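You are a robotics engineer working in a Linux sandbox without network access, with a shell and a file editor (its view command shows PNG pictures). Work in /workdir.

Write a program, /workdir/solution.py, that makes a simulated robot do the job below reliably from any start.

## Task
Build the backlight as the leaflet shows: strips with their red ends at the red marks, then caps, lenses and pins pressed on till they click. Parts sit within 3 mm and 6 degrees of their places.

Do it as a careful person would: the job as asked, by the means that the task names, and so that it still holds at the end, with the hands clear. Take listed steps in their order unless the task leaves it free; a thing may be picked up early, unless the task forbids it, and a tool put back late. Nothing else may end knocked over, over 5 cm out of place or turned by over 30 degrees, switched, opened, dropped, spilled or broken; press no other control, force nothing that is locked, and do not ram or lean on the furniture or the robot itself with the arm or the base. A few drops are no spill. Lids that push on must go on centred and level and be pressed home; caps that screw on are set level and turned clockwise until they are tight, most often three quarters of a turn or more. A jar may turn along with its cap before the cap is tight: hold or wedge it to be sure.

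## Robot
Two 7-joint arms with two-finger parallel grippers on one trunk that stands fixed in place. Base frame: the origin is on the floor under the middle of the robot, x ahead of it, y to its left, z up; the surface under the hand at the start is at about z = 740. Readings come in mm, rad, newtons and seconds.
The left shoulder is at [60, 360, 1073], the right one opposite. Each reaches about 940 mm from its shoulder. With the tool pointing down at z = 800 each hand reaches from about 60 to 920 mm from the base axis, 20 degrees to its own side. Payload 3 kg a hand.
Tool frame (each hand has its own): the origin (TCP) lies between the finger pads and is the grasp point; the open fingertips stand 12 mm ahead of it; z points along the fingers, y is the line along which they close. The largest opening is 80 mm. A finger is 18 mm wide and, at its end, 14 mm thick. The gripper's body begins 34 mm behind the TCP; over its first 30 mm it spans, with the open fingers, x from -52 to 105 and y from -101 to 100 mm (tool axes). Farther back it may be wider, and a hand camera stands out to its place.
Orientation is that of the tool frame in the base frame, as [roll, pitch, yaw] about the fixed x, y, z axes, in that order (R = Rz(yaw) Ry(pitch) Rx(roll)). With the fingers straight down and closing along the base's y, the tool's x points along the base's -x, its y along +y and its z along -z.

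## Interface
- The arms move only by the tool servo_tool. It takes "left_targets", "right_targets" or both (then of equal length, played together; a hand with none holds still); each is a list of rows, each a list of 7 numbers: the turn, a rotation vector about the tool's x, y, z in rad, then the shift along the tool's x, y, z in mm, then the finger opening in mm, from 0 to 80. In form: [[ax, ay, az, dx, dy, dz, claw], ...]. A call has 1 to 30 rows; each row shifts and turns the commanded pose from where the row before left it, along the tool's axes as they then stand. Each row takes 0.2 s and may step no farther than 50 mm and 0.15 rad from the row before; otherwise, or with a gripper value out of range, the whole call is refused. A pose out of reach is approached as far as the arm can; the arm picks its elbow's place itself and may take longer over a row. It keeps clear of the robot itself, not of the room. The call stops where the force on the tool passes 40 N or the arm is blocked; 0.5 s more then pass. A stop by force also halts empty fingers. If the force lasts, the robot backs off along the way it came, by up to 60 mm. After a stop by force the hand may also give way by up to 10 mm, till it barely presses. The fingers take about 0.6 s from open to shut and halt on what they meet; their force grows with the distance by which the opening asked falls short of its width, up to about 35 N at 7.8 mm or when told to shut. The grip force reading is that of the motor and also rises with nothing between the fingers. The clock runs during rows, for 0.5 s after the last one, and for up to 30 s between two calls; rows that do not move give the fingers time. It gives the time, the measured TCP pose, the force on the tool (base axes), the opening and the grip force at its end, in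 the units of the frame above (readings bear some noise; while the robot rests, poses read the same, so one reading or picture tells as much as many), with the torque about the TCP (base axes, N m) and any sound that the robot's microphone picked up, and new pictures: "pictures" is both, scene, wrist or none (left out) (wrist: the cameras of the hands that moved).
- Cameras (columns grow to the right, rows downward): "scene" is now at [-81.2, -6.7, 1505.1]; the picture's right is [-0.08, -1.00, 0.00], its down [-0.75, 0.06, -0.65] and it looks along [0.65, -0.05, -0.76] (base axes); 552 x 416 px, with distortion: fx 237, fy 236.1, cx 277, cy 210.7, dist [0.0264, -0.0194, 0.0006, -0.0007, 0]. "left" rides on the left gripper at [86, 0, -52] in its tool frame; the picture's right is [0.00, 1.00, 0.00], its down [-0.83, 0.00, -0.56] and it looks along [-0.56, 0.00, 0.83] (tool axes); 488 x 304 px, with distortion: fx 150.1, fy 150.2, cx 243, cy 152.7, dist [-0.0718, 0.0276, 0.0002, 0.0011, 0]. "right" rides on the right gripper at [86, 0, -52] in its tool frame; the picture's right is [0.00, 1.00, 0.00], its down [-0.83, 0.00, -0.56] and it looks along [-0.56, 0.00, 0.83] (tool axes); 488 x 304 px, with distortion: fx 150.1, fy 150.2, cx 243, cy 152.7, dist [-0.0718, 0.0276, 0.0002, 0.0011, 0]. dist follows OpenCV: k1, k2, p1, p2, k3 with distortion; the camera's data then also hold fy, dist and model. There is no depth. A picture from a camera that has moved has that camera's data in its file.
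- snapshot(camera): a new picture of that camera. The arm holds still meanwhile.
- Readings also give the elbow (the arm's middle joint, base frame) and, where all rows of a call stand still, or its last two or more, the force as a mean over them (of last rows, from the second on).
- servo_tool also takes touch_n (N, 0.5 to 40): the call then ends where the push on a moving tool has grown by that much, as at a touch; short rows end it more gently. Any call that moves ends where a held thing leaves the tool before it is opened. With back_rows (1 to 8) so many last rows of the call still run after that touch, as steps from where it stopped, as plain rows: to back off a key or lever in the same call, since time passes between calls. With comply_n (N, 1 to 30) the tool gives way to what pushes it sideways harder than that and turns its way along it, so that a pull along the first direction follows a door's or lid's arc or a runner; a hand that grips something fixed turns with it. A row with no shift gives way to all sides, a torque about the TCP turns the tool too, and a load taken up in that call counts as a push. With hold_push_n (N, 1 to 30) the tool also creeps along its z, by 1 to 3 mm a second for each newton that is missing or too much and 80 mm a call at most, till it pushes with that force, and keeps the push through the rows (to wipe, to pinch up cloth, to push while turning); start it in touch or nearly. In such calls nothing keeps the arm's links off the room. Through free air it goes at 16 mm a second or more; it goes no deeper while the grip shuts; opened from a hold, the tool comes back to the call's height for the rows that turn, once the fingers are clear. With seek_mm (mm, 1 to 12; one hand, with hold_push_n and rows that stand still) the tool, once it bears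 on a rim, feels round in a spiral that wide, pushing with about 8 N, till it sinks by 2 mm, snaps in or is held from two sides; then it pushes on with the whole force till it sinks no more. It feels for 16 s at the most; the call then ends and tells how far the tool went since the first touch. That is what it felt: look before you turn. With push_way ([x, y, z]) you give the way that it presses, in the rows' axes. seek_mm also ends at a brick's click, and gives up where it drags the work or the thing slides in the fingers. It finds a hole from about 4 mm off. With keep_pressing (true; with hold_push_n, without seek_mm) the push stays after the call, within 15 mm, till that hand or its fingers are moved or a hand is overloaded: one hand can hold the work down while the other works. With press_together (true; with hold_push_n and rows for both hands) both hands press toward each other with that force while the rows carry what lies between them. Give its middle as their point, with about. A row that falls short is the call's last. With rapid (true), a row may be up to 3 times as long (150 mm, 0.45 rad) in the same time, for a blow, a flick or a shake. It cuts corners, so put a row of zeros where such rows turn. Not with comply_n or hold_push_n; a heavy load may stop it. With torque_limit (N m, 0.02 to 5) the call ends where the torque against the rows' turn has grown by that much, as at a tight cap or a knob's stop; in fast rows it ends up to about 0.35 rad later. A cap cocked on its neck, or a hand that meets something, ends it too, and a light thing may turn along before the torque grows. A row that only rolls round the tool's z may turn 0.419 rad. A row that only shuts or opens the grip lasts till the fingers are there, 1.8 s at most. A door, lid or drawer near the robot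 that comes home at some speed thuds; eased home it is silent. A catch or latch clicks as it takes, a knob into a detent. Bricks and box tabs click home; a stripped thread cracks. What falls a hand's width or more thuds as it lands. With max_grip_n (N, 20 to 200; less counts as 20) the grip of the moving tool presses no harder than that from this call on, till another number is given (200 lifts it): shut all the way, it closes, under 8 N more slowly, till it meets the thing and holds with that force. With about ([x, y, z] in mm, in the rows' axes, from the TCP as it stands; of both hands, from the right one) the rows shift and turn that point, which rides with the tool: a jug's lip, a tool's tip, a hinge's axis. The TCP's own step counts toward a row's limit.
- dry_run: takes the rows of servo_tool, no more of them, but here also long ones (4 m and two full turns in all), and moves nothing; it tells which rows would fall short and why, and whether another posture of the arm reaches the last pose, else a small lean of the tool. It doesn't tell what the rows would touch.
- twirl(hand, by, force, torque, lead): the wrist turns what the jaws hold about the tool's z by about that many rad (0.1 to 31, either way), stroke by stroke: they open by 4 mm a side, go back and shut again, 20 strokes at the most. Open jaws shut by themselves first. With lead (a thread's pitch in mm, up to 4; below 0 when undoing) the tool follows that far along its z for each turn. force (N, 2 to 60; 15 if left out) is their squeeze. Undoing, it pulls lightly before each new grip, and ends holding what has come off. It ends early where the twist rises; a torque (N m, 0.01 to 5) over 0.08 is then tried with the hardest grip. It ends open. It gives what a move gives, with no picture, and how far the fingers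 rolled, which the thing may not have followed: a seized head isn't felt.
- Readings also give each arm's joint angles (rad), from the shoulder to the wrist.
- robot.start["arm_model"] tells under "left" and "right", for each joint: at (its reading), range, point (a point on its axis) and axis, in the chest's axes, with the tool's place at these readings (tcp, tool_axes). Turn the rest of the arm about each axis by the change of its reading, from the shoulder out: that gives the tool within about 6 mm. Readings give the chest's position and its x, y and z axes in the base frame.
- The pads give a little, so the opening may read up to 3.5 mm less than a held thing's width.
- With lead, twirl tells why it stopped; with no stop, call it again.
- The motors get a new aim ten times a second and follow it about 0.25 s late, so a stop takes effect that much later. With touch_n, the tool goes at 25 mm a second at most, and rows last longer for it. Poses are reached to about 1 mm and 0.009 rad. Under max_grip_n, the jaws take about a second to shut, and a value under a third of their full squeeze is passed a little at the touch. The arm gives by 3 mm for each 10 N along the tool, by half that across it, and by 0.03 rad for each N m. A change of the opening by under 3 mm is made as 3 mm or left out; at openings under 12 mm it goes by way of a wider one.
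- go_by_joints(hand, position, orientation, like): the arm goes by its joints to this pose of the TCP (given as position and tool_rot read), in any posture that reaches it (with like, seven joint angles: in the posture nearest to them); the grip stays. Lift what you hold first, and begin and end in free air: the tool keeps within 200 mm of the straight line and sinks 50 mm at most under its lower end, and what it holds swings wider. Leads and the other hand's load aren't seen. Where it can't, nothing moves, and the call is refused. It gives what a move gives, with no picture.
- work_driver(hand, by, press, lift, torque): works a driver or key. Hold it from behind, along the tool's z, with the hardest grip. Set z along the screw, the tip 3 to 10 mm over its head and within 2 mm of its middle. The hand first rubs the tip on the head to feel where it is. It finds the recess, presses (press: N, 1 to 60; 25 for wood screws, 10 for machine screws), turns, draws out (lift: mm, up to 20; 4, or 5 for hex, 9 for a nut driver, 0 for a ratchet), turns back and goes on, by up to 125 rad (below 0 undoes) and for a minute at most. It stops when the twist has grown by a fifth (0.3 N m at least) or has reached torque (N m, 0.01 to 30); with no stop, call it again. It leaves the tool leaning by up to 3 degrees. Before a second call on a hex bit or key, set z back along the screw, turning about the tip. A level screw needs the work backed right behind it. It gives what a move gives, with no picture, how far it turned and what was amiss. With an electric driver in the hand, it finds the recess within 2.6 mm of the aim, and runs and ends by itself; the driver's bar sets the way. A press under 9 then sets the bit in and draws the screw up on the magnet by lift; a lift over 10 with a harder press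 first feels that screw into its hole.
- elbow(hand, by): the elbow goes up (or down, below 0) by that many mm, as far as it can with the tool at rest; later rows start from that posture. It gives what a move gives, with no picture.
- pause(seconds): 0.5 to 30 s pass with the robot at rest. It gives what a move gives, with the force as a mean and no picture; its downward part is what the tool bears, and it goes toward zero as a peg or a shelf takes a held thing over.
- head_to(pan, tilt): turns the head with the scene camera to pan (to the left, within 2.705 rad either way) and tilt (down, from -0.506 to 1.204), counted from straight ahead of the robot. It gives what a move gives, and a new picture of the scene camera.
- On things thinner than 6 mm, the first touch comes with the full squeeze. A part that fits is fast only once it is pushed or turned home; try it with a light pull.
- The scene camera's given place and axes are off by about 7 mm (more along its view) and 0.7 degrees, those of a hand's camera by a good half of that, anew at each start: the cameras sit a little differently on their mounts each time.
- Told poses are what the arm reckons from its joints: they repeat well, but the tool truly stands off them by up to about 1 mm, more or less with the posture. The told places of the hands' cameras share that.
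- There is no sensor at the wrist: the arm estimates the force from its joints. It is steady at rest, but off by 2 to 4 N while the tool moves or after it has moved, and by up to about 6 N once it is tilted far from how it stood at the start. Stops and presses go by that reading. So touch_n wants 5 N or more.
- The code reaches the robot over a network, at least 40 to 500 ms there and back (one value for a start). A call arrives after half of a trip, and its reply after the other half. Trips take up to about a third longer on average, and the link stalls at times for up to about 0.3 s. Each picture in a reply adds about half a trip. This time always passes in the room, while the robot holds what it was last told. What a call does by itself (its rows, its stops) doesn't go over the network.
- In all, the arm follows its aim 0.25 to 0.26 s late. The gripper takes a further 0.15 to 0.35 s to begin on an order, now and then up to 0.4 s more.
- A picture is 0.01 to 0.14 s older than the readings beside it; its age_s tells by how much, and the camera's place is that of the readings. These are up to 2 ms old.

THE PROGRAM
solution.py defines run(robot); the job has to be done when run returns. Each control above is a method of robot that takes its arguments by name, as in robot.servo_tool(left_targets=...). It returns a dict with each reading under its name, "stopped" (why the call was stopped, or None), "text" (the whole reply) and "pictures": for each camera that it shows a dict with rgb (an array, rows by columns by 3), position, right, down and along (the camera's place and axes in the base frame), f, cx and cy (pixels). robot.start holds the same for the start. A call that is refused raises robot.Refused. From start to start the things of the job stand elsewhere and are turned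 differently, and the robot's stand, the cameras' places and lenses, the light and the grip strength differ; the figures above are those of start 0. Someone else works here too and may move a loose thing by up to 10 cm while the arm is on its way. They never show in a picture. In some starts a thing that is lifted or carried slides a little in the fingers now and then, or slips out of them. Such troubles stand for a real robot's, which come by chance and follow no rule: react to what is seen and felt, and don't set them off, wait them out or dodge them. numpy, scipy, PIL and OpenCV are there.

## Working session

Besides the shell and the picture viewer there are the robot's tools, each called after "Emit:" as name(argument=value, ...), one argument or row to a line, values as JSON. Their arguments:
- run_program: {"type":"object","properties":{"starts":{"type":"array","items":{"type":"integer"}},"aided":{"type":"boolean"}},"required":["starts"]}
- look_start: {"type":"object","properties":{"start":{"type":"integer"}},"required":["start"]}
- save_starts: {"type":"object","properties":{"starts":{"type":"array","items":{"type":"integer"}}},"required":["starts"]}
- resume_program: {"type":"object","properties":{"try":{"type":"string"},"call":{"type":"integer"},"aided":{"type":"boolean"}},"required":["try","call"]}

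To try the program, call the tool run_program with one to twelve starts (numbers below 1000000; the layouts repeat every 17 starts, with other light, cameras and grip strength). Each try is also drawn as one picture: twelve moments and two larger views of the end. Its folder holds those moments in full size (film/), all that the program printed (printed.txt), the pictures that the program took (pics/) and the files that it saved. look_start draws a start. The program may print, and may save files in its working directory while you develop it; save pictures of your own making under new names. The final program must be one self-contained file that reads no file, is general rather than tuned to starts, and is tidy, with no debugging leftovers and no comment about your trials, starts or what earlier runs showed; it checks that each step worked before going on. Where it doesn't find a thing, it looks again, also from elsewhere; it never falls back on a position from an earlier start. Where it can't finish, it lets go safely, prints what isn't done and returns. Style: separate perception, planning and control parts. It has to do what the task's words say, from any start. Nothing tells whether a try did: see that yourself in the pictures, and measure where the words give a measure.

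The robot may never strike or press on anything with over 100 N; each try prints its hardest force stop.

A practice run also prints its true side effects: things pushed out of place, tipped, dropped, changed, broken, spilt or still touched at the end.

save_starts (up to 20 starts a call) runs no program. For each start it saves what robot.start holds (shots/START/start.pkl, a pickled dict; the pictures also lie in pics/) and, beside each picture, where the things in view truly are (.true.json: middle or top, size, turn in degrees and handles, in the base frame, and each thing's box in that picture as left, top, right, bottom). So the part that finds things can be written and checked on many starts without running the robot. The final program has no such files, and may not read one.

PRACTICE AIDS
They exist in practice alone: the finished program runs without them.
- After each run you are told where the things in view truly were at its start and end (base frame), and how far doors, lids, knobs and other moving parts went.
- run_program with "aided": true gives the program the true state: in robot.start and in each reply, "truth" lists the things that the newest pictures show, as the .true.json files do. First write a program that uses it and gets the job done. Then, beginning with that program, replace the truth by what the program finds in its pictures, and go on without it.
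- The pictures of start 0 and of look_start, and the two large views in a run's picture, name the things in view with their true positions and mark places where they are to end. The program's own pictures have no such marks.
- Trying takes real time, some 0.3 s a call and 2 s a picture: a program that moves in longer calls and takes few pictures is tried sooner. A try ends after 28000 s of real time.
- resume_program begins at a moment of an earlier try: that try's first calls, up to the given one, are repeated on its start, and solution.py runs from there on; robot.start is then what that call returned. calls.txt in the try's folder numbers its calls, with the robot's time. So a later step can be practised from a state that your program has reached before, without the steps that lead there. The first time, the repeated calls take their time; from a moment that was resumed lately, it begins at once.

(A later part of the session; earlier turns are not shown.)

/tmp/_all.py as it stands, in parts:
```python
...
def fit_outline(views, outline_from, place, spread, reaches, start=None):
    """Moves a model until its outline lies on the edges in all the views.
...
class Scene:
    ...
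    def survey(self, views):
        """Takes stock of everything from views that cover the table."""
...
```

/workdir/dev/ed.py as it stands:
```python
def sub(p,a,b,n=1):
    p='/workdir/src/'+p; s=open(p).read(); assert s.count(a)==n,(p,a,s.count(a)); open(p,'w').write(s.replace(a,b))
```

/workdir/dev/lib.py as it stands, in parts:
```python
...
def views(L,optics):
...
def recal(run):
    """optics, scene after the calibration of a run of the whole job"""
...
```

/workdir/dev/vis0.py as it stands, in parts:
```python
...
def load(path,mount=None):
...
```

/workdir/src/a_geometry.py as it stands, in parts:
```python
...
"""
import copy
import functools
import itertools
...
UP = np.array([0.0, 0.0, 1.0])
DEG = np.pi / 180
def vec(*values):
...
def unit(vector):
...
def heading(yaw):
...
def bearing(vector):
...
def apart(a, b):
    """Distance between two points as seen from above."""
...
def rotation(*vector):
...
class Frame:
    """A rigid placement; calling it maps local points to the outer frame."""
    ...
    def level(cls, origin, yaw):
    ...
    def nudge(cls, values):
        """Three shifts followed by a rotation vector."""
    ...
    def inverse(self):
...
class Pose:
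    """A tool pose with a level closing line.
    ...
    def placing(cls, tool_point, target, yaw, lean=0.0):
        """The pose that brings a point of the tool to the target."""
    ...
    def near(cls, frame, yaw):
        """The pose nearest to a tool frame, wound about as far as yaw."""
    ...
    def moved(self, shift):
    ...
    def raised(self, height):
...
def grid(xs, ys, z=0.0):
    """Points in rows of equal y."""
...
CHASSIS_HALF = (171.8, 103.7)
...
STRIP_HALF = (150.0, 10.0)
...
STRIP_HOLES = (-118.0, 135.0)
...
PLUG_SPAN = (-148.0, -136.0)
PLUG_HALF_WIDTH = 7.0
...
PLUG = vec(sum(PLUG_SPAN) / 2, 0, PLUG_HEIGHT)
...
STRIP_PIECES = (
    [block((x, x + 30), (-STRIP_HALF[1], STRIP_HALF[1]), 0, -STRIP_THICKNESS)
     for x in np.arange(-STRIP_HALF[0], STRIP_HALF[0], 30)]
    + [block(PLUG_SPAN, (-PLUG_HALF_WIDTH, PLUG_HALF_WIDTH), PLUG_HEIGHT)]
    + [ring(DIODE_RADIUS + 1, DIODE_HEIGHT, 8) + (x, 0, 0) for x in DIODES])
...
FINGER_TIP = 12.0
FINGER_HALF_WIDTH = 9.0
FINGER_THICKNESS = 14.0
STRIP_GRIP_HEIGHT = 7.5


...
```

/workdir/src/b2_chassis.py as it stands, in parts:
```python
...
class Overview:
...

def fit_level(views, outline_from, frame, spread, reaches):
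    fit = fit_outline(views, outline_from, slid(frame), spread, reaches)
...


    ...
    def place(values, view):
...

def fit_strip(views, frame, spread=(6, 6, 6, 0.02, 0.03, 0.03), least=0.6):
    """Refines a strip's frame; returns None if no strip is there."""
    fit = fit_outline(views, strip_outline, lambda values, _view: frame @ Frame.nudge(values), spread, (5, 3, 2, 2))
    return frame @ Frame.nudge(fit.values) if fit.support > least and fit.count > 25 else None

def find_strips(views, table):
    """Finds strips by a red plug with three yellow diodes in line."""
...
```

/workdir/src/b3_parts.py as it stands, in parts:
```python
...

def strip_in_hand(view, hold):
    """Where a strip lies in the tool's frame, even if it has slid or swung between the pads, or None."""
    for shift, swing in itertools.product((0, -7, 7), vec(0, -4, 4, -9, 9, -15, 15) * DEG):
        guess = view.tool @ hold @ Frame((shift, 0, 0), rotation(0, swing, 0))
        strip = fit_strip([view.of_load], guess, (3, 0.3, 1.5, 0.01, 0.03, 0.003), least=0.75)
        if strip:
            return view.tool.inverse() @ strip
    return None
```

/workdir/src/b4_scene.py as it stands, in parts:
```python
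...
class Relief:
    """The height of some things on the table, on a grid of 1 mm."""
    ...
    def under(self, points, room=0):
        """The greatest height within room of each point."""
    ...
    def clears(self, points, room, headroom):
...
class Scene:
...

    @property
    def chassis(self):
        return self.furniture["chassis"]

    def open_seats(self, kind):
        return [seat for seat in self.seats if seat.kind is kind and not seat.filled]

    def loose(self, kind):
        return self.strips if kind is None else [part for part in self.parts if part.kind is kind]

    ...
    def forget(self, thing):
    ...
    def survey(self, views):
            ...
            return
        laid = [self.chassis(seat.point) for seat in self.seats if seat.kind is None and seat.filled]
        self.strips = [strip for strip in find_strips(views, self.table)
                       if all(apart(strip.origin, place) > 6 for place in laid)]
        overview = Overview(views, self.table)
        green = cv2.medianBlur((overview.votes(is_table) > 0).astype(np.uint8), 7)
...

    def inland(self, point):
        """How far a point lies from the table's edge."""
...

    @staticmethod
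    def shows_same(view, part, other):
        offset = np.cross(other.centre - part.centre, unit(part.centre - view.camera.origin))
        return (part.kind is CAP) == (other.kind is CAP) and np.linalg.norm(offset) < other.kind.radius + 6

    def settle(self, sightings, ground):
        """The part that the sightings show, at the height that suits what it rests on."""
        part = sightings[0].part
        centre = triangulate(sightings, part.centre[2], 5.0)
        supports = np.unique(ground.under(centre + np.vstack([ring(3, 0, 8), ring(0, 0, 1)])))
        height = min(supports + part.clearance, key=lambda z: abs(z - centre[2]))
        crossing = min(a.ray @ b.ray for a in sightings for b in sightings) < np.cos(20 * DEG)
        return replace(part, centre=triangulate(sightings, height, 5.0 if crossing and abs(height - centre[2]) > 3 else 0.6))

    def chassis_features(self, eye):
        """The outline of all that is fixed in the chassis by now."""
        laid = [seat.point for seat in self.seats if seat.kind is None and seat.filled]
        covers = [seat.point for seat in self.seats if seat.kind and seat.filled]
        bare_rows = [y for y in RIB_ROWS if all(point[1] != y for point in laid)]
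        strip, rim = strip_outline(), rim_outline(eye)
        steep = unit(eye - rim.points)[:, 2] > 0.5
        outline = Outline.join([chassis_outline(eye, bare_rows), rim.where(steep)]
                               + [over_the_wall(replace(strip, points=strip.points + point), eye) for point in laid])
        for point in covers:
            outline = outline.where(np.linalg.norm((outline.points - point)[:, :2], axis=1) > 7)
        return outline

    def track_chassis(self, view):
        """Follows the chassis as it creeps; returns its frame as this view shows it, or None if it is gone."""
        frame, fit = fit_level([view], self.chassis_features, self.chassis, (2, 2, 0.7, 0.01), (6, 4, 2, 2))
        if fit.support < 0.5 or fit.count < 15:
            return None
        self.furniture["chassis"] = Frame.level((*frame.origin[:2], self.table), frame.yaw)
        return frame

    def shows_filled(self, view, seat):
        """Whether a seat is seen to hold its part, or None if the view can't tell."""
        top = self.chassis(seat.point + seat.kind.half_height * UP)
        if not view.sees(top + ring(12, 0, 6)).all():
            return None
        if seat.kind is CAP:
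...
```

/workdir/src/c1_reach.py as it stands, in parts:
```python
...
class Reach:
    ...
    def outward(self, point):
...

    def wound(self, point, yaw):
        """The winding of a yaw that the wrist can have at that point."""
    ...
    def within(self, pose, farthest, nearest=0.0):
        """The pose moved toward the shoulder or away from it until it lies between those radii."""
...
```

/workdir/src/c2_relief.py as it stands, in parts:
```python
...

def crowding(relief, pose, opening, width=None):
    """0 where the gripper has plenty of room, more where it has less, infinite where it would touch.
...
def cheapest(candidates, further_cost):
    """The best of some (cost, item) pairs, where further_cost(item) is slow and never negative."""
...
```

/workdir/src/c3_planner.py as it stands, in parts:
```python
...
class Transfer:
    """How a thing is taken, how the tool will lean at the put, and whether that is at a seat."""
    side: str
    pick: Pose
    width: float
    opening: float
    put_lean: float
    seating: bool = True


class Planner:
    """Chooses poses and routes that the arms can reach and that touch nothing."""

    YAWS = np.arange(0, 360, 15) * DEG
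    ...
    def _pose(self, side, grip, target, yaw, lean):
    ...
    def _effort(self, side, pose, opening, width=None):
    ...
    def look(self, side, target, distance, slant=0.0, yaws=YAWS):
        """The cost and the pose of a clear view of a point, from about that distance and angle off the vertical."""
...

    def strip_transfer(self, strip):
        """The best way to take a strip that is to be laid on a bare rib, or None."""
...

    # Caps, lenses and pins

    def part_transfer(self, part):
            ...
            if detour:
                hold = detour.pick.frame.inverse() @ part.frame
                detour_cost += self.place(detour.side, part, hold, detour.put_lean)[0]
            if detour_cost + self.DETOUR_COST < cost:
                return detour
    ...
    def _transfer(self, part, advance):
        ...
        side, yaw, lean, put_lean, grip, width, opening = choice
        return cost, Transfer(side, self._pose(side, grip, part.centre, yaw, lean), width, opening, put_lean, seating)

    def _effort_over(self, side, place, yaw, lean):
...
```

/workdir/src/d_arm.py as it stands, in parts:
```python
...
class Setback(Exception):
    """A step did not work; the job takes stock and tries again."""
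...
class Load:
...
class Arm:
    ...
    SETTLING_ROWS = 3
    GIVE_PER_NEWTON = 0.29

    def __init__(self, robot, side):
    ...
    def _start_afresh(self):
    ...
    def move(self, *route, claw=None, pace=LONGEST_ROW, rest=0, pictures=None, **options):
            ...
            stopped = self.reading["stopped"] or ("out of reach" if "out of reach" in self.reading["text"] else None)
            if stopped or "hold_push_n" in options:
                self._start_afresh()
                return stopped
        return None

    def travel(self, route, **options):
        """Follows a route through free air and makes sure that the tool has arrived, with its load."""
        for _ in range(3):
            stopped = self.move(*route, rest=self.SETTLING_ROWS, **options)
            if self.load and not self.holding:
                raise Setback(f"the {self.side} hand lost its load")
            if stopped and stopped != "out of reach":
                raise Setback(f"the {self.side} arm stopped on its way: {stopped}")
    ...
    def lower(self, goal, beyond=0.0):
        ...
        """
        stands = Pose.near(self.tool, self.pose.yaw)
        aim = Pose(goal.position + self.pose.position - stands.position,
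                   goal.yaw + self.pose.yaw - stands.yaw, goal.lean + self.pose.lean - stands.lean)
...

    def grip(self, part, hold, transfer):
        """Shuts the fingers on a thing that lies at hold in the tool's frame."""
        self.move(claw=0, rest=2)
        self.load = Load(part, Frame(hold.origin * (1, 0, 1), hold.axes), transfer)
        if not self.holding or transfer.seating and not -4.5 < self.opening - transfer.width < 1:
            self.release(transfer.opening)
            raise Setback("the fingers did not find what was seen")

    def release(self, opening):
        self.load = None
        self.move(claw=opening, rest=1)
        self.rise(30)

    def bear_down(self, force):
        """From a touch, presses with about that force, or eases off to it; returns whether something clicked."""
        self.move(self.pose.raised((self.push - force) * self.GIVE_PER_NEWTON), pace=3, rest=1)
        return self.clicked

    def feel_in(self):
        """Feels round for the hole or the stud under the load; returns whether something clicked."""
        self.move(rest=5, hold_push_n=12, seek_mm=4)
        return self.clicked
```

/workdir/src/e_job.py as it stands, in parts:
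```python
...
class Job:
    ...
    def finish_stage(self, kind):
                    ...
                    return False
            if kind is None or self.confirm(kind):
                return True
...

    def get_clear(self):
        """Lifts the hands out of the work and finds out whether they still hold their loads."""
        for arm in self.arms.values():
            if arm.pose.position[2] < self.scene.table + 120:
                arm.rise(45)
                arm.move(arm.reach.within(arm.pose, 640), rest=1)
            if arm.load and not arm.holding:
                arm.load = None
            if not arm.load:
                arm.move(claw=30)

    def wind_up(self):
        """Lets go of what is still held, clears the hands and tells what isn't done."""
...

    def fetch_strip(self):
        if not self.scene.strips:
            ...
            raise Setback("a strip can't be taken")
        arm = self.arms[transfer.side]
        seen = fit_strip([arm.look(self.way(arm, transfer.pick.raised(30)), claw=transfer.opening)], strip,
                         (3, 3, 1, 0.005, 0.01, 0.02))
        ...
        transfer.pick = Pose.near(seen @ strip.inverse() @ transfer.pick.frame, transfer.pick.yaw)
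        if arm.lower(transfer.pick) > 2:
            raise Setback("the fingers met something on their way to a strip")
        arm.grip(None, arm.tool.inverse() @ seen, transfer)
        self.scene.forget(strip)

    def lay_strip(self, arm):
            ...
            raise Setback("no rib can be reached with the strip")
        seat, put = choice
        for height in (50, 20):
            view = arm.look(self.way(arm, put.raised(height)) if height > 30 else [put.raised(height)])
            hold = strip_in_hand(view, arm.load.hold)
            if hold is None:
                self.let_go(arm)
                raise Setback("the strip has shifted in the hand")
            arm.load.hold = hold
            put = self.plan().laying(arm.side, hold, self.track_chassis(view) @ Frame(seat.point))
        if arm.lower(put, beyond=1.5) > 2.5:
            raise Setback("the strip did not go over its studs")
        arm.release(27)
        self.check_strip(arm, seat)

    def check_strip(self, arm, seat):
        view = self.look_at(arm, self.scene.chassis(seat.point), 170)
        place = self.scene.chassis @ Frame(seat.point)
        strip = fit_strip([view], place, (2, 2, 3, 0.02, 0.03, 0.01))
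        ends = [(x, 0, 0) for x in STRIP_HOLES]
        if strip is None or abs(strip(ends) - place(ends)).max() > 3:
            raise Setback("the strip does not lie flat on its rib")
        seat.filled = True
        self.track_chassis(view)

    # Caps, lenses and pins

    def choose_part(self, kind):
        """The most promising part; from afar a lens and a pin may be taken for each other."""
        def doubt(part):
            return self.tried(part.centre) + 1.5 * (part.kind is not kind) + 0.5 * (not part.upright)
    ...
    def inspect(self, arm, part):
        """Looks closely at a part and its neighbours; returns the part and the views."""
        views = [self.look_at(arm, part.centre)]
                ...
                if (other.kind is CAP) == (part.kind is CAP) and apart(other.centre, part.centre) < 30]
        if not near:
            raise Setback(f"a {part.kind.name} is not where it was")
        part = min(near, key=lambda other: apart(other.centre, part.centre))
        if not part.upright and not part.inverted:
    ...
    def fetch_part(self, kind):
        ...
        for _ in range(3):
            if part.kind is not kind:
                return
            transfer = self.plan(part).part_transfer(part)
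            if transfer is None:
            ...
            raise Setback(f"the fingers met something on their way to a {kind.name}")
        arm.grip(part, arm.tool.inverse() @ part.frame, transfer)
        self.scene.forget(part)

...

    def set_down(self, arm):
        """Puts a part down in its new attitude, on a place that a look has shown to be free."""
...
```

View /workdir/v/a.png

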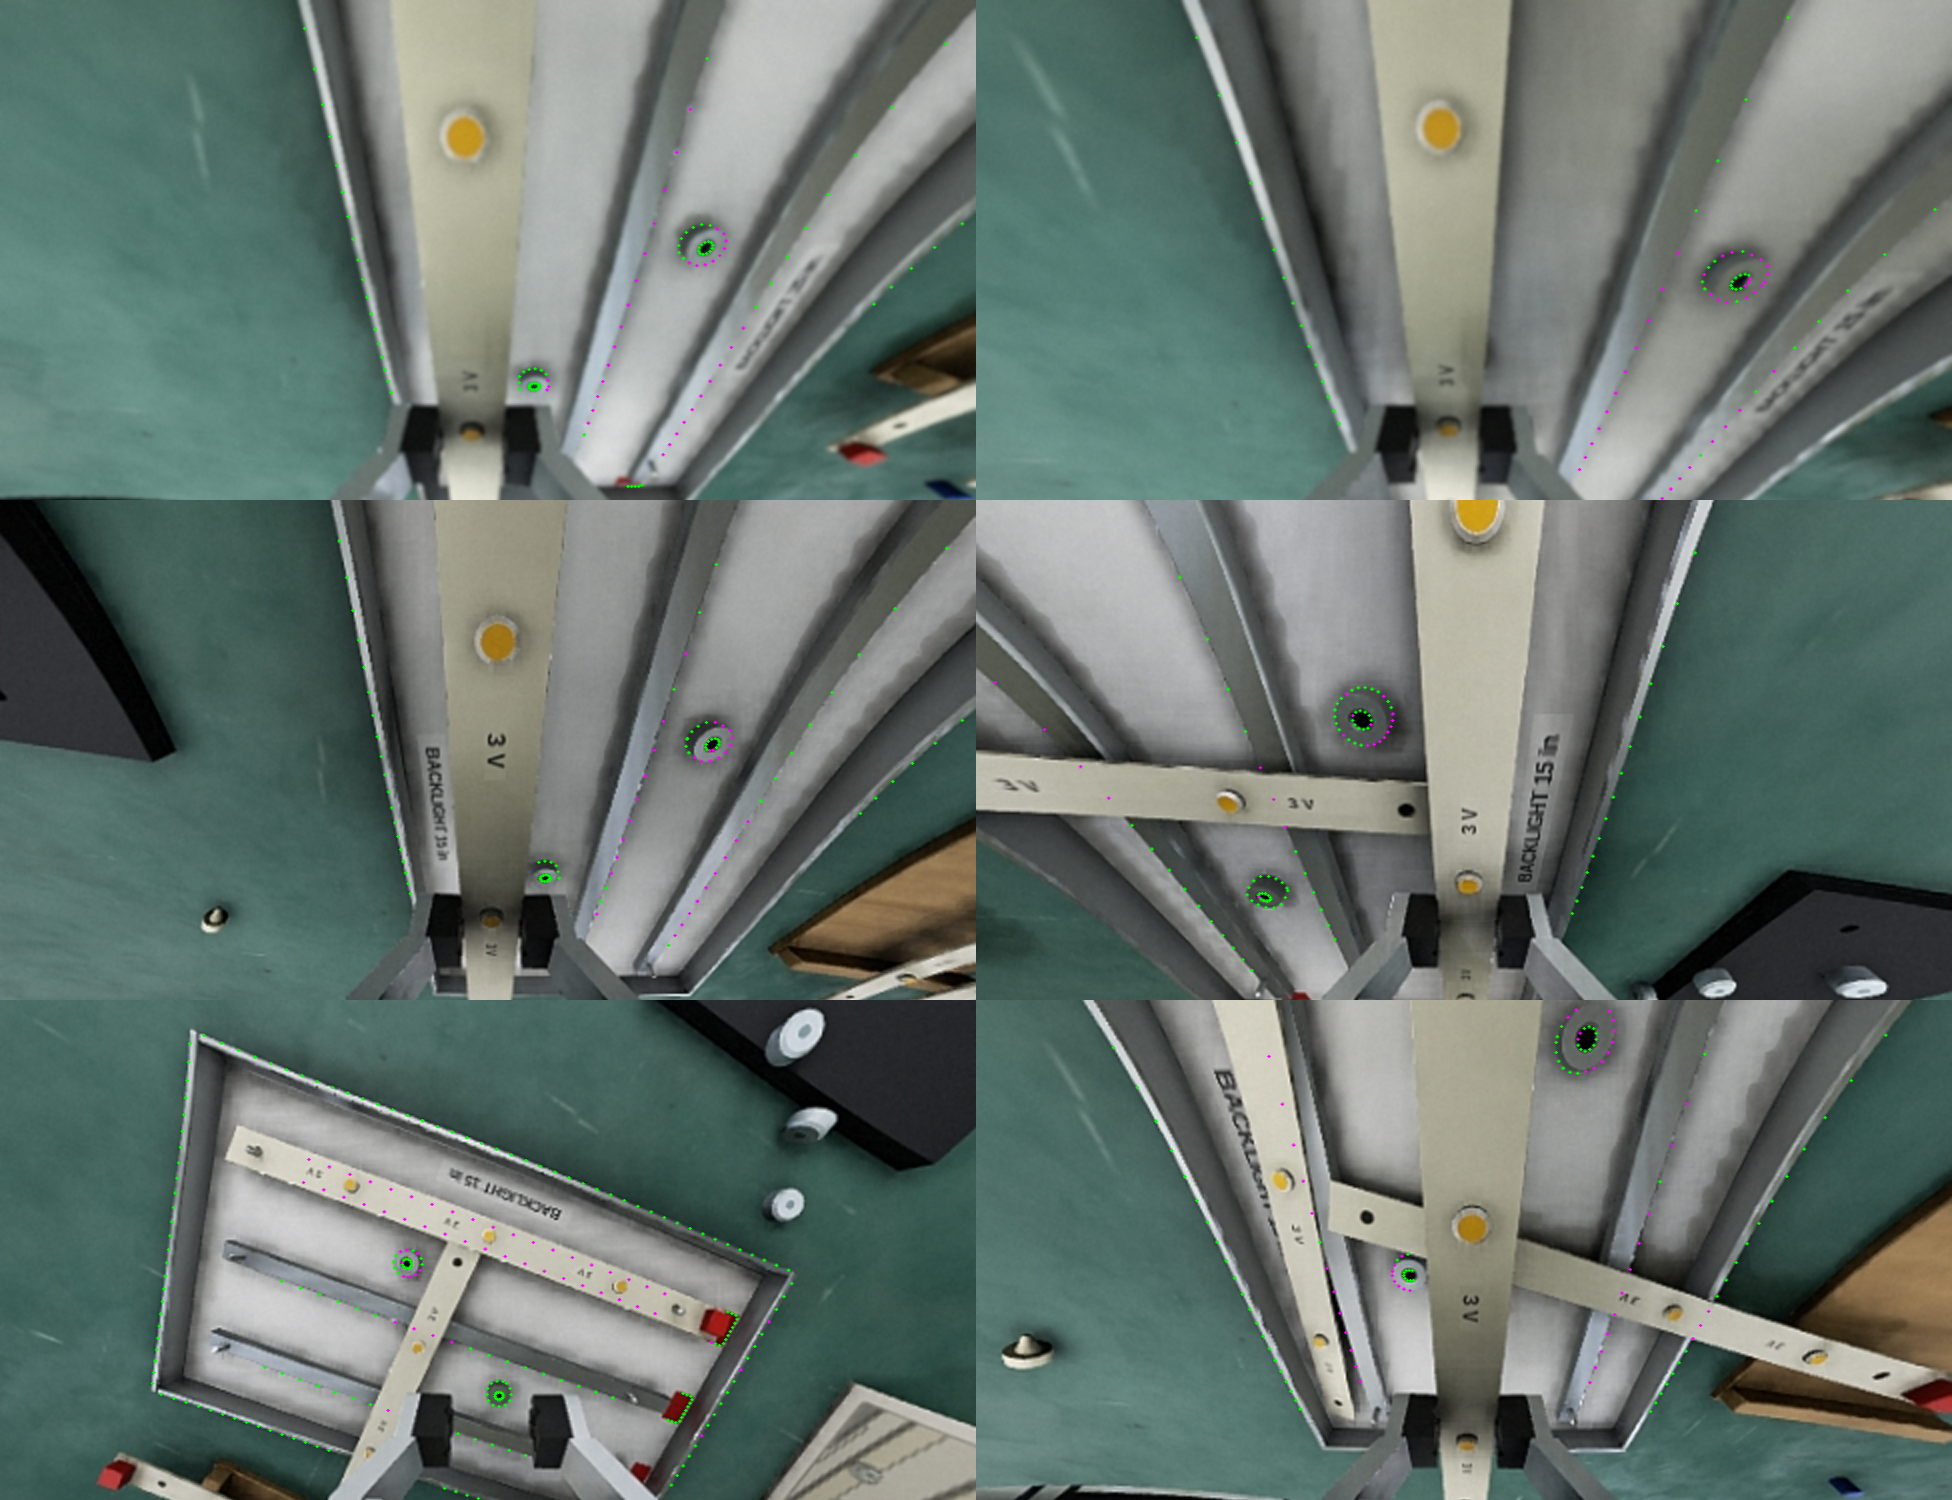

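```bash
cd /workdir; cat > /tmp/e.py <<'EOF'
exec(open('/workdir/dev/ed.py').read())
import re
def between(p,a,b,new):
    p='/workdir/src/'+p; s=open(p).read(); i=s.index(a); j=s.index(b,i) if b else len(s); open(p,'w').write(s[:i]+new+s[j:])
# ---- perception
between('b3_parts.py','def strip_in_hand',None,'''def strip_in_hand(view, hold):
    """Where a strip lies in the tool's frame, even if it has slid or swung between the pads, or None."""
    spread, best = (3, 1, 1.5, 0.02, 0.03, 0.01), (0.7, None)
    for shift, swing in itertools.product((0, -7, 7), vec(0, -4, 4, -9, 9, -15, 15) * DEG):
        guess = Frame((shift, 0, 0), rotation(0, swing, 0)) @ hold
        fit = fit_outline([view.of_load], strip_outline, nudged(view.tool @ guess), spread, (5, 3, 2, 2))
        if fit.support > best[0] and fit.count > 25:
            best = (fit.support, guess @ Frame.nudge(fit.values))
        if best[0] > 0.82:
            break
    return best[1]
''')
sub('b2_chassis.py','''def fit_level(''','''def nudged(frame):
    """Placement for fit_outline: a frame that moves freely."""
    return lambda values, _view=None: frame @ Frame.nudge(values)


def fit_level(''')
sub('b2_chassis.py','''spread=(6, 6, 6, 0.02, 0.03, 0.03), least=0.6):''','''spread=(6, 6, 6, 0.05, 0.03, 0.03)):''')
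sub('b2_chassis.py','''lambda values, _view: frame @ Frame.nudge(values), spread, (5, 3, 2, 2))
    return frame @ Frame.nudge(fit.values) if fit.support > least and''','''nudged(frame), spread, (5, 3, 2, 2))
    return frame @ Frame.nudge(fit.values) if fit.support > 0.6 and''')
sub('b4_scene.py','''        laid = [self.chassis(seat.point) for seat in self.seats if seat.kind is None and seat.filled]
        self.strips = [strip for strip in find_strips(views, self.table)
                       if all(apart(strip.origin, place) > 6 for place in laid)]
''','''        if not any(seat.kind and seat.filled for seat in self.seats):
            self.sort_strips(find_strips(views, self.table))
''')
sub('b4_scene.py','''    def inland(self, point):''','''    def sort_strips(self, strips):
        """Tells the loose strips from those that still lie where they were laid."""
        laid = [seat for seat in self.seats if seat.kind is None and seat.filled]
        self.strips = [strip for strip in strips if all(self.strip_error(strip, seat) > 4.5 for seat in laid)]
        for seat in laid:
            seat.filled = any(self.strip_error(strip, seat) <= 4.5 for strip in strips)

    def strip_error(self, strip, seat):
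        """How far a strip's holes are from the feet of a seat's studs."""
        holes = np.array([(x, 0, 0) for x in STRIP_HOLES])
        return abs(strip(holes) - self.chassis(seat.point + holes)).max()

    def buried(self, strip):
        """Whether some other loose strip lies over a strip's place."""
        others = [other(piece) for other in self.strips if other is not strip for piece in STRIP_PIECES]
        face = strip(grid(np.arange(-STRIP_HALF[0], STRIP_HALF[0], 3), (-STRIP_HALF[1], 0, STRIP_HALF[1])))
        return bool((Relief(self.table, others).under(face) > face[..., 2] + 0.5).any())

    def over_chassis(self, points):
        return (abs(self.chassis.inverse()(points)[..., :2]) < CHASSIS_HALF).all(-1)

    def inland(self, point):''')
between('b4_scene.py','''        frame, fit = fit_level([view], self.chassis_features''','''        self.furniture["chassis"] = Frame.level((*frame''','''        fits = []
        for shift in ((0, 0, 0), (5, 0, 0), (-5, 0, 0), (0, 5, 0), (0, -5, 0)):
            fits.append(fit_level([view], self.chassis_features, self.chassis @ Frame(shift), (2, 2, 0.7, 0.01),
                                  (6, 4, 2, 2)))
            if fits[-1][1].support > 0.8:
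                break
        frame, fit = max(fits, key=lambda pair: pair[1].support)
        if fit.support < 0.48 or fit.count < 25:
            return None
''')
sub('b4_scene.py','''        top = self.chassis(seat.point + seat.kind.half_height * UP)
''','''        if seat.kind is None:
            strip = fit_strip([view], self.chassis @ Frame(seat.point), (2, 2, 3, 0.02, 0.03, 0.01))
            return strip is not None and self.strip_error(strip, seat) < 3
        top = self.chassis(seat.point + seat.kind.half_height * UP)
''')
# ---- planning
sub('a_geometry.py','STRIP_GRIP_HEIGHT = 7.5\n','')
sub('c3_planner.py','''    """How a thing is taken, how the tool will lean at the put, and whether that is at a seat."""
    side: str
    pick: Pose
    width: float
    opening: float
    put_lean: float
    seating: bool = True
''','''    """How a thing is taken, how the tool will lean at the put, and whether that is at a seat.

    spare is how much deeper than pick the fingers should go if they find room.
    """
    side: str
    pick: Pose
    width: float
    opening: float
    put_lean: float
    seating: bool = True
    spare: float = 0.0
''')
between('c3_planner.py','''    def strip_transfer(self''','''    # Caps, lenses and pins''','''    @staticmethod
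    def _strip_grips():
        """The cost of each way of holding a strip, with its frame in the tool's, its width and the bite it lacks."""
        for turn, lean in itertools.product(vec(0, 180, 90, -90) * DEG, vec(0, -10, 10, -20, 20) * DEG):
            across = abs(np.sin(turn)) < 0.5
            if across:
                for offset, spare in itertools.product((0, -18, 18, -45, 45, -64, 64, -100, 100, 125), (0, 1.5, 3)):
                    tool = Pose(vec(offset, 0, 7.5 + spare), turn, lean)
                    yield (abs(lean) * 7 + abs(offset) / 30 + spare ** 2 * (0.6 + abs(offset) / 60),
                           tool.frame.inverse(), 2 * STRIP_HALF[1], spare)
            for spare in (0, 2):
                tool = Pose.placing(FINGER_TIP * UP, vec(PLUG[0], 0, 1 + spare + FINGER_HALF_WIDTH * abs(np.sin(lean))),
                                    turn, lean)
                yield (abs(lean) * 14 + 6 + spare, tool.frame.inverse(),
                       2 * PLUG_HALF_WIDTH if across else PLUG_SPAN[1] - PLUG_SPAN[0], spare)

    def strip_transfer(self, strip):
        """The best way to take a strip, by its edges or its plug, that is to be laid on a bare rib, or None."""
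        def further_cost(choice):
            side, hold, width, opening, _ = choice
            effort = self._effort(side, self.laying(side, hold, strip), opening, width)
            return effort + self.rib(side, hold, width)[0] if np.isfinite(effort) else effort

        _, choice = cheapest([(cost + gap_cost, (side, hold, width, width + 2 * gap, spare))
                              for side in self.arms for cost, hold, width, spare in self._strip_grips()
                              for gap_cost, gap in ((0, 7), (2, 3.5))], further_cost)
        if choice is None:
            return None
        side, hold, width, opening, spare = choice
        pick = self.laying(side, hold, strip)
        return Transfer(side, pick, width, opening, pick.lean, spare=spare)

    def laying(self, side, hold, place):
        """The pose that brings a strip, held like that, to a place, as nearly as a level closing line allows."""
        tool = place @ hold.inverse()
        pose = Pose.near(tool, self.arms[side].reach.wound(tool.origin, bearing(tool.axes[:, 1]) - np.pi / 2))
        grip = hold.inverse()(FINGER_TIP * UP) * (1, 0, 0)
        return Pose.placing(hold(grip), place(grip), pose.yaw, pose.lean)

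    def rib(self, side, hold, width):
        """The cost of the best bare rib for a strip held like that, and its seat with the tool's pose.

        Far ribs come first, so that no strip is carried over a laid one.
        """
        chassis, rack = self.scene.chassis, self.scene.furniture.get("rack", self.scene.chassis)
        face = grid(np.arange(-STRIP_HALF[0], STRIP_HALF[0], 3), (-STRIP_HALF[1] - 2, STRIP_HALF[1] + 2), 0)
        seats = sorted((seat for seat in self.scene.open_seats(None)
                        if self.relief.clears(chassis(seat.point + face.reshape(-1, 3)), 0, 1)),
                       key=lambda seat: -apart(chassis(seat.point), rack.origin))
        candidates = [(0.5 * rank, (seat, self.laying(side, hold, chassis @ Frame(seat.point))))
                      for rank, seat in enumerate(seats)]
        return cheapest(candidates, lambda pair: 1.5 * self._effort(side, pair[1], width + 6, width))

''')
sub('c1_reach.py','''    def wound(self''','''    def swivel(self, tool, elbow):
        """How far the elbow has swung away from its highest place."""
        arm = unit(tool.origin - self.WRIST_TO_TCP * tool.axis - self.shoulder)
        aside = unit(np.cross(UP, arm))
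        return abs(np.arctan2((elbow - self.shoulder) @ aside, (elbow - self.shoulder) @ np.cross(arm, aside)))

    def wound(self''')
# ---- control
sub('d_arm.py','''    GIVE_PER_NEWTON = 0.29
''','''    GIVE_DOWNWARD, GIVE_SIDEWAYS, OUTWARD_CREEP = 0.4, 0.08, 0.08
''')
sub('d_arm.py','''    @property
    def holding(self):
        return self.load is not None and self.opening > 3

''','')
sub('d_arm.py','''    @property
    def push(self):
        """How hard the tool presses down."""
        return float(self.reading[f"{self.side}_contact_force"][2])
''','''    @property
    def force(self):
        return vec(*self.reading[f"{self.side}_contact_force"])

    @property
    def stands(self):
        """Where the tool is, as against where it was sent."""
        return Pose.near(self.tool, self.pose.yaw)
''')
sub('d_arm.py','''            if stopped or "hold_push_n" in options:
                self._start_afresh()
                return stopped
''','''            if stopped or "hold_push_n" in options:
                self._start_afresh()
            if self.load and self.opening < 3:
                self.load = None
                raise Setback(f"the {self.side} hand lost its load")
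            if stopped:
                return stopped
''')
sub('d_arm.py','''has arrived, with its load."""
        for _ in range(3):
            stopped = self.move(*route, rest=self.SETTLING_ROWS, **options)
            if self.load and not self.holding:
                raise Setback(f"the {self.side} hand lost its load")
''','''has arrived."""
        for _ in range(3):
            if len(route) > 1 and self.reach.swivel(self.tool, self.reading[f"{self.side}_elbow"]) > 25 * DEG:
                self.reading = self.robot.elbow(hand=self.side, by=300)
            stopped = self.move(*route, rest=self.SETTLING_ROWS, **options)
''')
sub('d_arm.py','''        stands = Pose.near(self.tool, self.pose.yaw)
        aim =''','''        stands = self.stands
        aim =''')
between('d_arm.py','    def grip(self',None,'''    def grip(self, part, hold, transfer):
        """Shuts the fingers on a thing that will then lie at hold in the tool's frame."""
        self.move(claw=0, rest=2)
        if self.opening < 3 or transfer.seating and not -4.5 < self.opening - transfer.width < 1:
            self.release(transfer.opening)
            raise Setback("the fingers did not find what was seen")
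        self.load = Load(part, hold, transfer)

    def release(self, opening):
        self.load = None
        self.move(claw=opening, rest=1)
        self.rise(30)

    def bear_down(self, force):
        """From a touch, presses straight down with nearly that force; returns whether something clicked.

        The arm tends outward as it presses, so it is held back and gives way to what it feels from the side.
        """
        depth = (force - self.force[2]) * self.GIVE_DOWNWARD
        inward = -self.OUTWARD_CREEP * heading(self.reach.outward(self.pose.position))
        aside = self.GIVE_SIDEWAYS * self.force * (1, 1, 0)
        self.move(self.pose.moved(depth * (inward - UP) + aside), pace=3, rest=1)
        return self.clicked

    def ease_off(self):
        """Takes back the push; returns whether something has clicked meanwhile."""
        self.move(self.stands, pace=8, rest=1)
        return self.clicked

    def feel_in(self):
        """Feels round for the hole or the stud under the load; returns whether something clicked."""
        self.move(rest=5, hold_push_n=12, seek_mm=3)
        return self.clicked
''')
# ---- job
sub('e_job.py',"            if kind is None or self.confirm(kind):","            if self.confirm(kind):")
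between('e_job.py','    def get_clear(self','    def wind_up','''    def get_clear(self):
        """Lifts the hands out of the work."""
        for arm in self.arms.values():
            with contextlib.suppress(Setback):
                if arm.pose.position[2] < self.scene.table + 120:
                    arm.rise(45)
                    arm.move(arm.reach.within(arm.pose, 640), rest=1)

''')
sub('a_geometry.py','import copy\n','import contextlib\nimport copy\n')
between('e_job.py','    def fetch_strip(self','    # Caps, lenses and pins','''    def choose_strip(self):
        """The strip to take next, with the way to take it; what lies on top or over the chassis goes first."""
        def rank(strip):
            in_the_way = self.scene.over_chassis(strip(np.vstack(STRIP_PIECES))).any()
            return (self.tried(strip.origin) + 3 * self.scene.buried(strip) - 2 * in_the_way,
                    apart(strip.origin, self.scene.chassis.origin))

        for strip in sorted(self.scene.strips, key=rank):
            transfer = self.plan(strip).strip_transfer(strip)
            if transfer:
                return strip, transfer
        raise Setback("no strip that can be taken is in sight")

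    def fetch_strip(self):
        strip, transfer = self.choose_strip()
        self.attempts.append(strip.origin)
        arm, planned = self.arms[transfer.side], transfer.pick.frame.inverse() @ strip
        view = arm.look(self.way(arm, transfer.pick.raised(30)), claw=transfer.opening)
        seen = fit_strip([view], strip, (3, 3, 1, 0.02, 0.01, 0.02))
        if seen is None:
            raise Setback("a strip is not where it was")
        transfer.pick = self.plan().laying(arm.side, planned, seen)
        if arm.lower(transfer.pick, transfer.spare) > 2:
            raise Setback("the fingers met something on their way to a strip")
        arm.grip(None, squared(arm.tool.inverse() @ seen), transfer)
        self.scene.forget(strip)

    def lay_strip(self, arm):
        width = arm.load.transfer.width
        _, choice = self.plan().rib(arm.side, arm.load.hold, width)
        if choice is None:
            self.let_go(arm)
            raise Setback("no rib can be reached with the strip")
        seat, put = choice
        for height in (50, 20):
            view = arm.look(self.way(arm, put.raised(height)) if height > 30 else [put.raised(height)])
            hold = strip_in_hand(view, arm.load.hold)
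            if hold is None:
                self.let_go(arm)
                raise Setback("the strip has shifted in the hand")
            arm.load.hold = hold
            put = self.plan().laying(arm.side, hold, self.track_chassis(view) @ Frame(seat.point))
        if arm.lower(put, beyond=1.5) > 2:
            raise Setback("the strip did not go over its studs")
        arm.release(width + 6)
        view = self.look_at(arm, self.scene.chassis(seat.point), 170)
        seat.filled = True
        self.track_chassis(view)
        if not self.scene.shows_filled(view, seat):
            seat.filled = False
            raise Setback("the strip does not lie flat on its rib")

''')
sub('c2_relief.py','def crowding(','''def squared(hold):
    """How a strip that lies at hold in the tool's frame will lie once the pads have shut on it."""
    grip = hold.inverse()(FINGER_TIP * UP) * (1, 0, 0)
    up = unit(hold.axis * (1, 0, 1))
    along = max((way * side for side in (vec(0, 1, 0), np.cross((0, 1, 0), up)) for way in (1, -1)),
                key=lambda way: way @ hold.axes[:, 0])
    axes = np.stack([along, np.cross(up, along), up], -1)
    if along[1]:
        grip = PLUG * (1, 0, 0)
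    return Frame(hold(grip) * (1, 0, 1) - axes @ grip, axes)


def crowding(''')
sub('e_job.py','''        arm.grip(part, arm.tool.inverse() @ part.frame, transfer)
''','''        hold = arm.tool.inverse() @ part.frame
        arm.grip(part, Frame(hold.origin * (1, 0, 1), hold.axes), transfer)
''')
between('e_job.py','''        seat, put = choice
        chassis = self.track_chassis(arm.look''','    def set_down','''        seat, put = choice
        transfer.seating = False
        route = self.way(arm, put.raised(self.HOVER))
        for _ in range(2):
            chassis = self.track_chassis(arm.look(route))
            put = Pose.placing(grip, chassis(seat.point), put.yaw, put.lean)
            if self.press_home(arm, put):
                seat.filled = True
                return arm.release(transfer.width + 8)
            route = [put.raised(self.HOVER)]
        raise Setback(f"the {part.kind.name} did not click")

    @staticmethod
    def press_home(arm, put):
        """Sets the load on its seat and, once it is in, presses ever harder; returns whether it clicked."""
        def is_in():
            return arm.height_over(put) < 2.6

        arm.lower(put, beyond=1)
        clicked = False
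        for effort in (lambda: arm.bear_down(13),) * 3 + (arm.feel_in,):
            clicked = effort()
            if clicked or is_in():
                break
        if not clicked and arm.height_over(put) < 3.5:
            clicked = any(arm.bear_down(force) for force in (25, 33, 37, 38, 46))
        return arm.ease_off() or clicked

''')
sub('e_job.py','''        if not near:
            raise Setback(f"a {part.kind.name} is not where it was")
''','''        if not near:
            return None, views
''')
sub('e_job.py','''            if part.kind is not kind:
                return
''','''            if part is None or part.kind is not kind:
                return
''')
sub('e_job.py','''"""Looks closely at a part and its neighbours; returns the part and the views."""''','''"""Looks closely at a part and its neighbours; returns the part, or None if it is gone, and the views."""''')
EOF
python3 /tmp/e.py; grep -n "holding\|\.push\b\|STRIP_GRIP" src/*.py dev/*.py
```

```text
src/c3_planner.py:132:        """The cost of each way of holding a strip, with its frame in the tool's, its width and the bite it lacks."""
dev/xj.py:34:    _wrap(Arm,'lower',lambda s,r,goal,**k: log('  lower',s.side,_f(goal),'over',round(r,1),'xy',(s.tool.origin-goal.position)[:2].round(1),'yaw',round((Pose.near(s.tool,goal.yaw).yaw-goal.yaw)/DEG,2),'F',round(s.push,1),'touch' if s.reading['stopped'] else '') or setattr(s,'goal',goal))
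dev/xj.py:37:    _wrap(Arm,'feel_in',lambda s,r: log('  FEEL',s.push,'over',round(s.height_over(s.goal),1),'xy',(s.tool.origin-s.goal.position)[:2].round(1),'CLICK' if r else ''))
```

```bash
cd /workdir; cat >> dev/ed.py <<'EOF'
def between(p,a,b,new):
    p='/workdir/src/'+p; s=open(p).read(); i=s.index(a); j=s.index(b,i) if b else len(s); open(p,'w').write(s[:i]+new+s[j:])
EOF
cat > /tmp/e.py <<'EOF'
exec(open('/workdir/dev/ed.py').read())
between('c2_relief.py','def squared(','def crowding(','')
sub('c3_planner.py','''    spare is how much deeper than pick the fingers should go if they find room.
    """
    side: str
    pick: Pose
''','''    hold is the thing's frame in the tool's; spare is how much deeper than pick
    the fingers should go if they find room.
    """
    side: str
    pick: Pose
    hold: Frame
''')
sub('c3_planner.py','Transfer(side, pick, width, opening, pick.lean, spare=spare)','Transfer(side, pick, hold, width, opening, pick.lean, spare=spare)')
sub('c3_planner.py','''        return cost, Transfer(side, self._pose(side, grip, part.centre, yaw, lean), width, opening, put_lean, seating)
''','''        pick = self._pose(side, grip, part.centre, yaw, lean)
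        return cost, Transfer(side, pick, pick.frame.inverse() @ part.frame, width, opening, put_lean, seating)
''')
sub('c3_planner.py','''                hold = detour.pick.frame.inverse() @ part.frame
                detour_cost += self.place(detour.side, part, hold, detour.put_lean)[0]
''','''                detour_cost += self.place(detour.side, part, detour.hold, detour.put_lean)[0]
''')
sub('d_arm.py','''    def grip(self, part, hold, transfer):
        """Shuts the fingers on a thing that will then lie at hold in the tool's frame."""
        self.move(claw=0, rest=2)
''','''    def take(self, part, transfer):
        """From above the pick, goes down and shuts the fingers on a part or a strip."""
        if self.lower(transfer.pick, transfer.spare) > 2:
            raise Setback("the fingers met something on their way down")
        hold = Frame(self.tool.inverse()(transfer.pick.position) * (1, 0, 1)) @ transfer.hold
        self.move(claw=0, rest=2)
''')
sub('e_job.py','''        arm, planned = self.arms[transfer.side], transfer.pick.frame.inverse() @ strip
''','''        arm = self.arms[transfer.side]
''')
sub('e_job.py','''laying(arm.side, planned, seen)
        if arm.lower(transfer.pick, transfer.spare) > 2:
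            raise Setback("the fingers met something on their way to a strip")
        arm.grip(None, squared(arm.tool.inverse() @ seen), transfer)
''','''laying(arm.side, transfer.hold, seen)
        arm.take(None, transfer)
''')
sub('e_job.py','''        if arm.lower(transfer.pick) > 2:
            raise Setback(f"the fingers met something on their way to a {kind.name}")
        hold = arm.tool.inverse() @ part.frame
        arm.grip(part, Frame(hold.origin * (1, 0, 1), hold.axes), transfer)
''','''        arm.take(part, transfer)
''')
EOF
python3 /tmp/e.py; cat dev/lay.py dev/t7.py | head -60; cat > dev/t8.py <<'EOF'
exec(open('/workdir/dev/lib.py').read())
import types
for run,rng in (('012_start14',(110,125)),('012_start14',(53,68)),('012_start6',(135,148)),('012_start3',(201,215))):
    L,O,sc=recal(run)
    V=[v for (i,h),v in views(L,O).items() if rng[0]<=i<rng[1]]
    C=sc.chassis
    q=L[rng[1]-1][2]
    for s in sc.seats[:3]: s.filled=any('diode strip' in t['name'] and t['centre'][2]<758 and apart(t['centre'],C(s.point))<5 for j in range(*rng) for t in L[j][2].get('truth') or [])
    print(run,len(V),[s.filled for s in sc.seats[:3]])
    t=time.time(); sc.survey(V); print(' survey',round(time.time()-t,1),[s.filled for s in sc.seats[:3]])
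    job=Job(types.SimpleNamespace(start={**L[0][2],**q,'arm_model':L[0][2]['arm_model']})); job.scene=sc
    for st in sc.strips:
        t=time.time(); tr=job.plan(st).strip_transfer(st)
        print('  ',st.origin,round(st.yaw/DEG),'axis',st.axis,'buried',sc.buried(st),tr and (tr.side,tr.hold.origin,tr.width,tr.opening,tr.spare,round(tr.put_lean/DEG)),round(time.time()-t,1))
    print('  ->',job.choose_strip()[0].origin)
EOF
python3 dev/t8.py
```

```text
import sys; sys.path.insert(0,'/workdir/dev')
from plans import *
def things_of(s):
    try:
        run=glob.glob(f'/workdir/runs/01[01]_start{s}')[0]
        cal,things=pickle.load(open(run+'/cal.pkl','rb'))
    except Exception as e:
        T={}
        for r in glob.glob(f'/workdir/runs/0[01][0-9]_start{s}/log.pkl'):
            if int(r.split('/')[-2][:3]) not in (11,8): continue
            for n,k,q in pickle.load(open(r,'rb'))[:14]:
                for t in q.get('truth') or []: T.setdefault((t['name'],round(t['centre'][0]/6),round(t['centre'][1]/6)),t)
        for t in truth(s): T.setdefault((t['name'],round(t['centre'][0]/6),round(t['centre'][1]/6)),t)
        things=list(T.values())
    out=[]
    for t in things:
        if not any(o['name']==t['name'] and apart(o['centre'],t['centre'])<5 for o in out): out.append(t)
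    return out
if __name__=='__main__':
    ims=[]
    for s in range(17):
        T=things_of(s)
        im=np.full((440,640,3),(60,110,90),np.uint8)
        P=lambda p:(int(320-p[1]*.45),int(440-(p[0]-180)*.5))
        for t in sorted(T,key=lambda t:-t['size'][0]):
            f=Frame.level(t['centre'],t['yaw']*DEG); sx,sy=vec(*t['size'][:2])/2
            n=t['name']
            col={'cap':(0,0,255),'lens':(255,255,255),'pin':(255,255,0),'strip':(255,200,200),'chassis':(180,180,180),'holder':(20,20,20),'leaflet':(230,230,200)}.get(n.split()[-1],(150,100,50))
            if n.split()[-1] in('cap','lens') and t['tilt']>5: col=(255,0,0) if t['tilt']>150 else (255,0,255)
            cv2.fillConvexPoly(im,np.array([P(f((a*sx,b*sy,0))) for a,b in((1,1),(1,-1),(-1,-1),(-1,1))]),col)
            if n.split()[-1] in('strip','chassis'): cv2.circle(im,P(f((-sx+8,0,0))),3,(255,0,0),-1)
        cnt={k:sum(t['name'].split()[-1]==k for t in T) for k in('strip','cap','lens','pin')}
        cv2.putText(im,f'{s} {list(cnt.values())}',(5,430),0,.7,(255,255,255),2)
        ims.append(im)
    sheet(ims[:9],3,'/workdir/v/l1.png'); sheet(ims[9:],3,'/workdir/v/l2.png')
# offline planner test on true layouts
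import sys; sys.path.insert(0,'/workdir/dev')
from lay import *
from t3 import setup
KIND={'cap':CAP,'lens':LENS,'pin':PIN}
class FakeRobot:
    def __init__(s,n): s.start=pickle.load(open(f'/workdir/shots/{n}/start.pkl','rb'))
def scene_of(s):
    sc=Scene(); T=things_of(s)
    for t in T:
        n=t['name']; c=vec(*t['centre']); y=t['yaw']*DEG; k=n.split()[-1]
        if k=='chassis': sc.furniture['chassis']=Frame.level((*c[:2],740),y)
        elif k=='holder': sc.furniture['holder']=Frame.level((*c[:2],740),y+np.pi/2)
        elif k=='board': sc.furniture['board']=Frame.level((*c[:2],740),y+np.pi/2)
        elif k=='rest': sc.furniture['rack']=Frame.level((*c[:2],740),y+np.pi/2)
        elif k=='leaflet': sc.furniture['leaflet']=Frame.level((*c[:2],740),y+np.pi/2)@Frame((-96.5,0,0))
        elif k=='strip': sc.strips.append(Frame.level((*c[:2],760),y))
        else:
            tilt=t['tilt']*DEG; p=Part(KIND[k],c,y,0. if tilt<.1 else np.pi if tilt>3 else tilt)
            if k=='pin' and p.upright: p.centre[2]=756
            elif p.upright or p.inverted or abs(t['tilt']-90)<7: p.centre[2]=(752 if c[2]>753 else 740)+p.clearance
            sc.parts.append(p)
    if s==9: sc.furniture['holder']=Frame.level((678,220,740),0)
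    sc.table_edge=np.float32([[340,-700],[340,700],[1100,700],[1100,-700]]).reshape(-1,1,2)
    if s not in (3,11):
012_start14 9 [False, False, False]
 survey 15.8 [False, False, False]
   [ 689.32 -199.12  760.48] 0 axis [0.   0.01 1.  ] buried True None 0.6
   [685.92 -97.72 761.43] 94 axis [-0.05  0.03  1.  ] buried False ('right', array([18. ,  0. ,  7.5]), 20.0, 34.0, 0, -2) 0.1
   [684.07  64.33 753.48] -173 axis [-0.05  0.3   0.95] buried False None 0.7
  -> [685.92 -97.72 761.43]
012_start14 9 [False, False, False]
 survey 17.6 [False, False, False]
   [686.56 -98.42 761.19] 94 axis [-0.02  0.04  1.  ] buried False ('right', array([18. ,  0. ,  7.5]), 20.0, 34.0, 0, -2) 0.1
   [ 688.92 -199.15  760.35] 0 axis [0.   0.01 1.  ] buried True None 0.7
   [ 688.73 -300.35  760.32] 0 axis [0.   0.01 1.  ] buried False None 0.6
  -> [686.56 -98.42 761.19]
012_start6 8 [False, False, True]
 survey 16.9 [False, False, True]
   [ 616.07 -173.87  751.98] -22 axis [-0.07  0.01  1.  ] buried False ('right', array([100. ,   0. ,   7.5]), 20.0, 34.0, 0, 4) 0.1
   [ 663.09 -317.53  760.41] 1 axis [-0.    0.02  1.  ] buried False ('right', array([0. , 0. , 7.5]), 20.0, 34.0, 0, 0) 0.1
  -> [ 616.07 -173.87  751.98]
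012_start3 8 [True, False, False]
 survey 17.2 [True, False, False]
   [ 673.53 -120.44  760.99] 0 axis [-0.    0.01  1.  ] buried False ('right', array([0. , 0. , 7.5]), 20.0, 34.0, 0, 0) 0.1
   [ 669.39 -196.79  760.91] -6 axis [0.   0.02 1.  ] buried False ('right', array([0. , 0. , 7.5]), 20.0, 34.0, 0, 0) 0.1
  -> [ 673.53 -120.44  760.99]
```

```bash
cd /workdir; cat > dev/t8.py <<'EOF'
exec(open('/workdir/dev/lib.py').read())
import cProfile,pstats
L,O,sc=recal('012_start3')
V=[v for (i,h),v in views(L,O).items() if 201<=i<215]
pr=cProfile.Profile(); pr.enable(); sc.survey(V); pr.disable()
pstats.Stats(pr).sort_stats('cumtime').print_stats(22)
EOF
python3 dev/t8.py | tail -28 | cut -c1-130
```

```text
   Ordered by: cumulative time
   List reduced from 350 to 22 due to restriction <22>

   ncalls  tottime  percall  cumtime  percall filename:lineno(function)
        1    0.003    0.003   18.815   18.815 /tmp/_all.py:1068(survey)
        1    0.006    0.006   10.076   10.076 /tmp/_all.py:1135(find_parts)
       25    0.001    0.000    7.156    0.286 /tmp/_all.py:942(identify)
     4569    0.005    0.000    6.750    0.001 {built-in method builtins.max}
       80    0.000    0.000    6.730    0.084 /tmp/_all.py:949(best_of)
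     1216    0.010    0.000    6.719    0.006 /tmp/_all.py:950(<genexpr>)
     1136    0.271    0.000    6.703    0.006 /tmp/_all.py:910(match)
        1    0.188    0.188    5.311    5.311 /tmp/_all.py:815(find_strips)
     1025    0.887    0.001    5.139    0.005 /tmp/_all.py:401(sees)
    36466    4.743    0.000    4.743    0.000 {method 'reduce' of 'numpy.ufunc' objects}
     5680    0.025    0.000    4.293    0.001 /tmp/_all.py:912(slide)
     5680    4.268    0.001    4.268    0.001 {matchTemplate}
        1    0.002    0.002    3.035    3.035 /tmp/_all.py:742(find_furniture)
       87    0.081    0.001    2.824    0.032 /tmp/_all.py:1107(spots)
       23    0.063    0.003    2.058    0.089 /tmp/_all.py:545(fit_outline)
       19    0.000    0.000    1.901    0.100 /tmp/_all.py:809(fit_strip)
     8231    0.008    0.000    1.866    0.000 {method 'max' of 'numpy.ndarray' objects}
     7195    0.009    0.000    1.701    0.000 {method 'min' of 'numpy.ndarray' objects}
        4    0.065    0.016    1.616    0.404 /tmp/_all.py:598(__init__)
        5    0.034    0.007    1.566    0.313 /tmp/_all.py:612(best_match)
```

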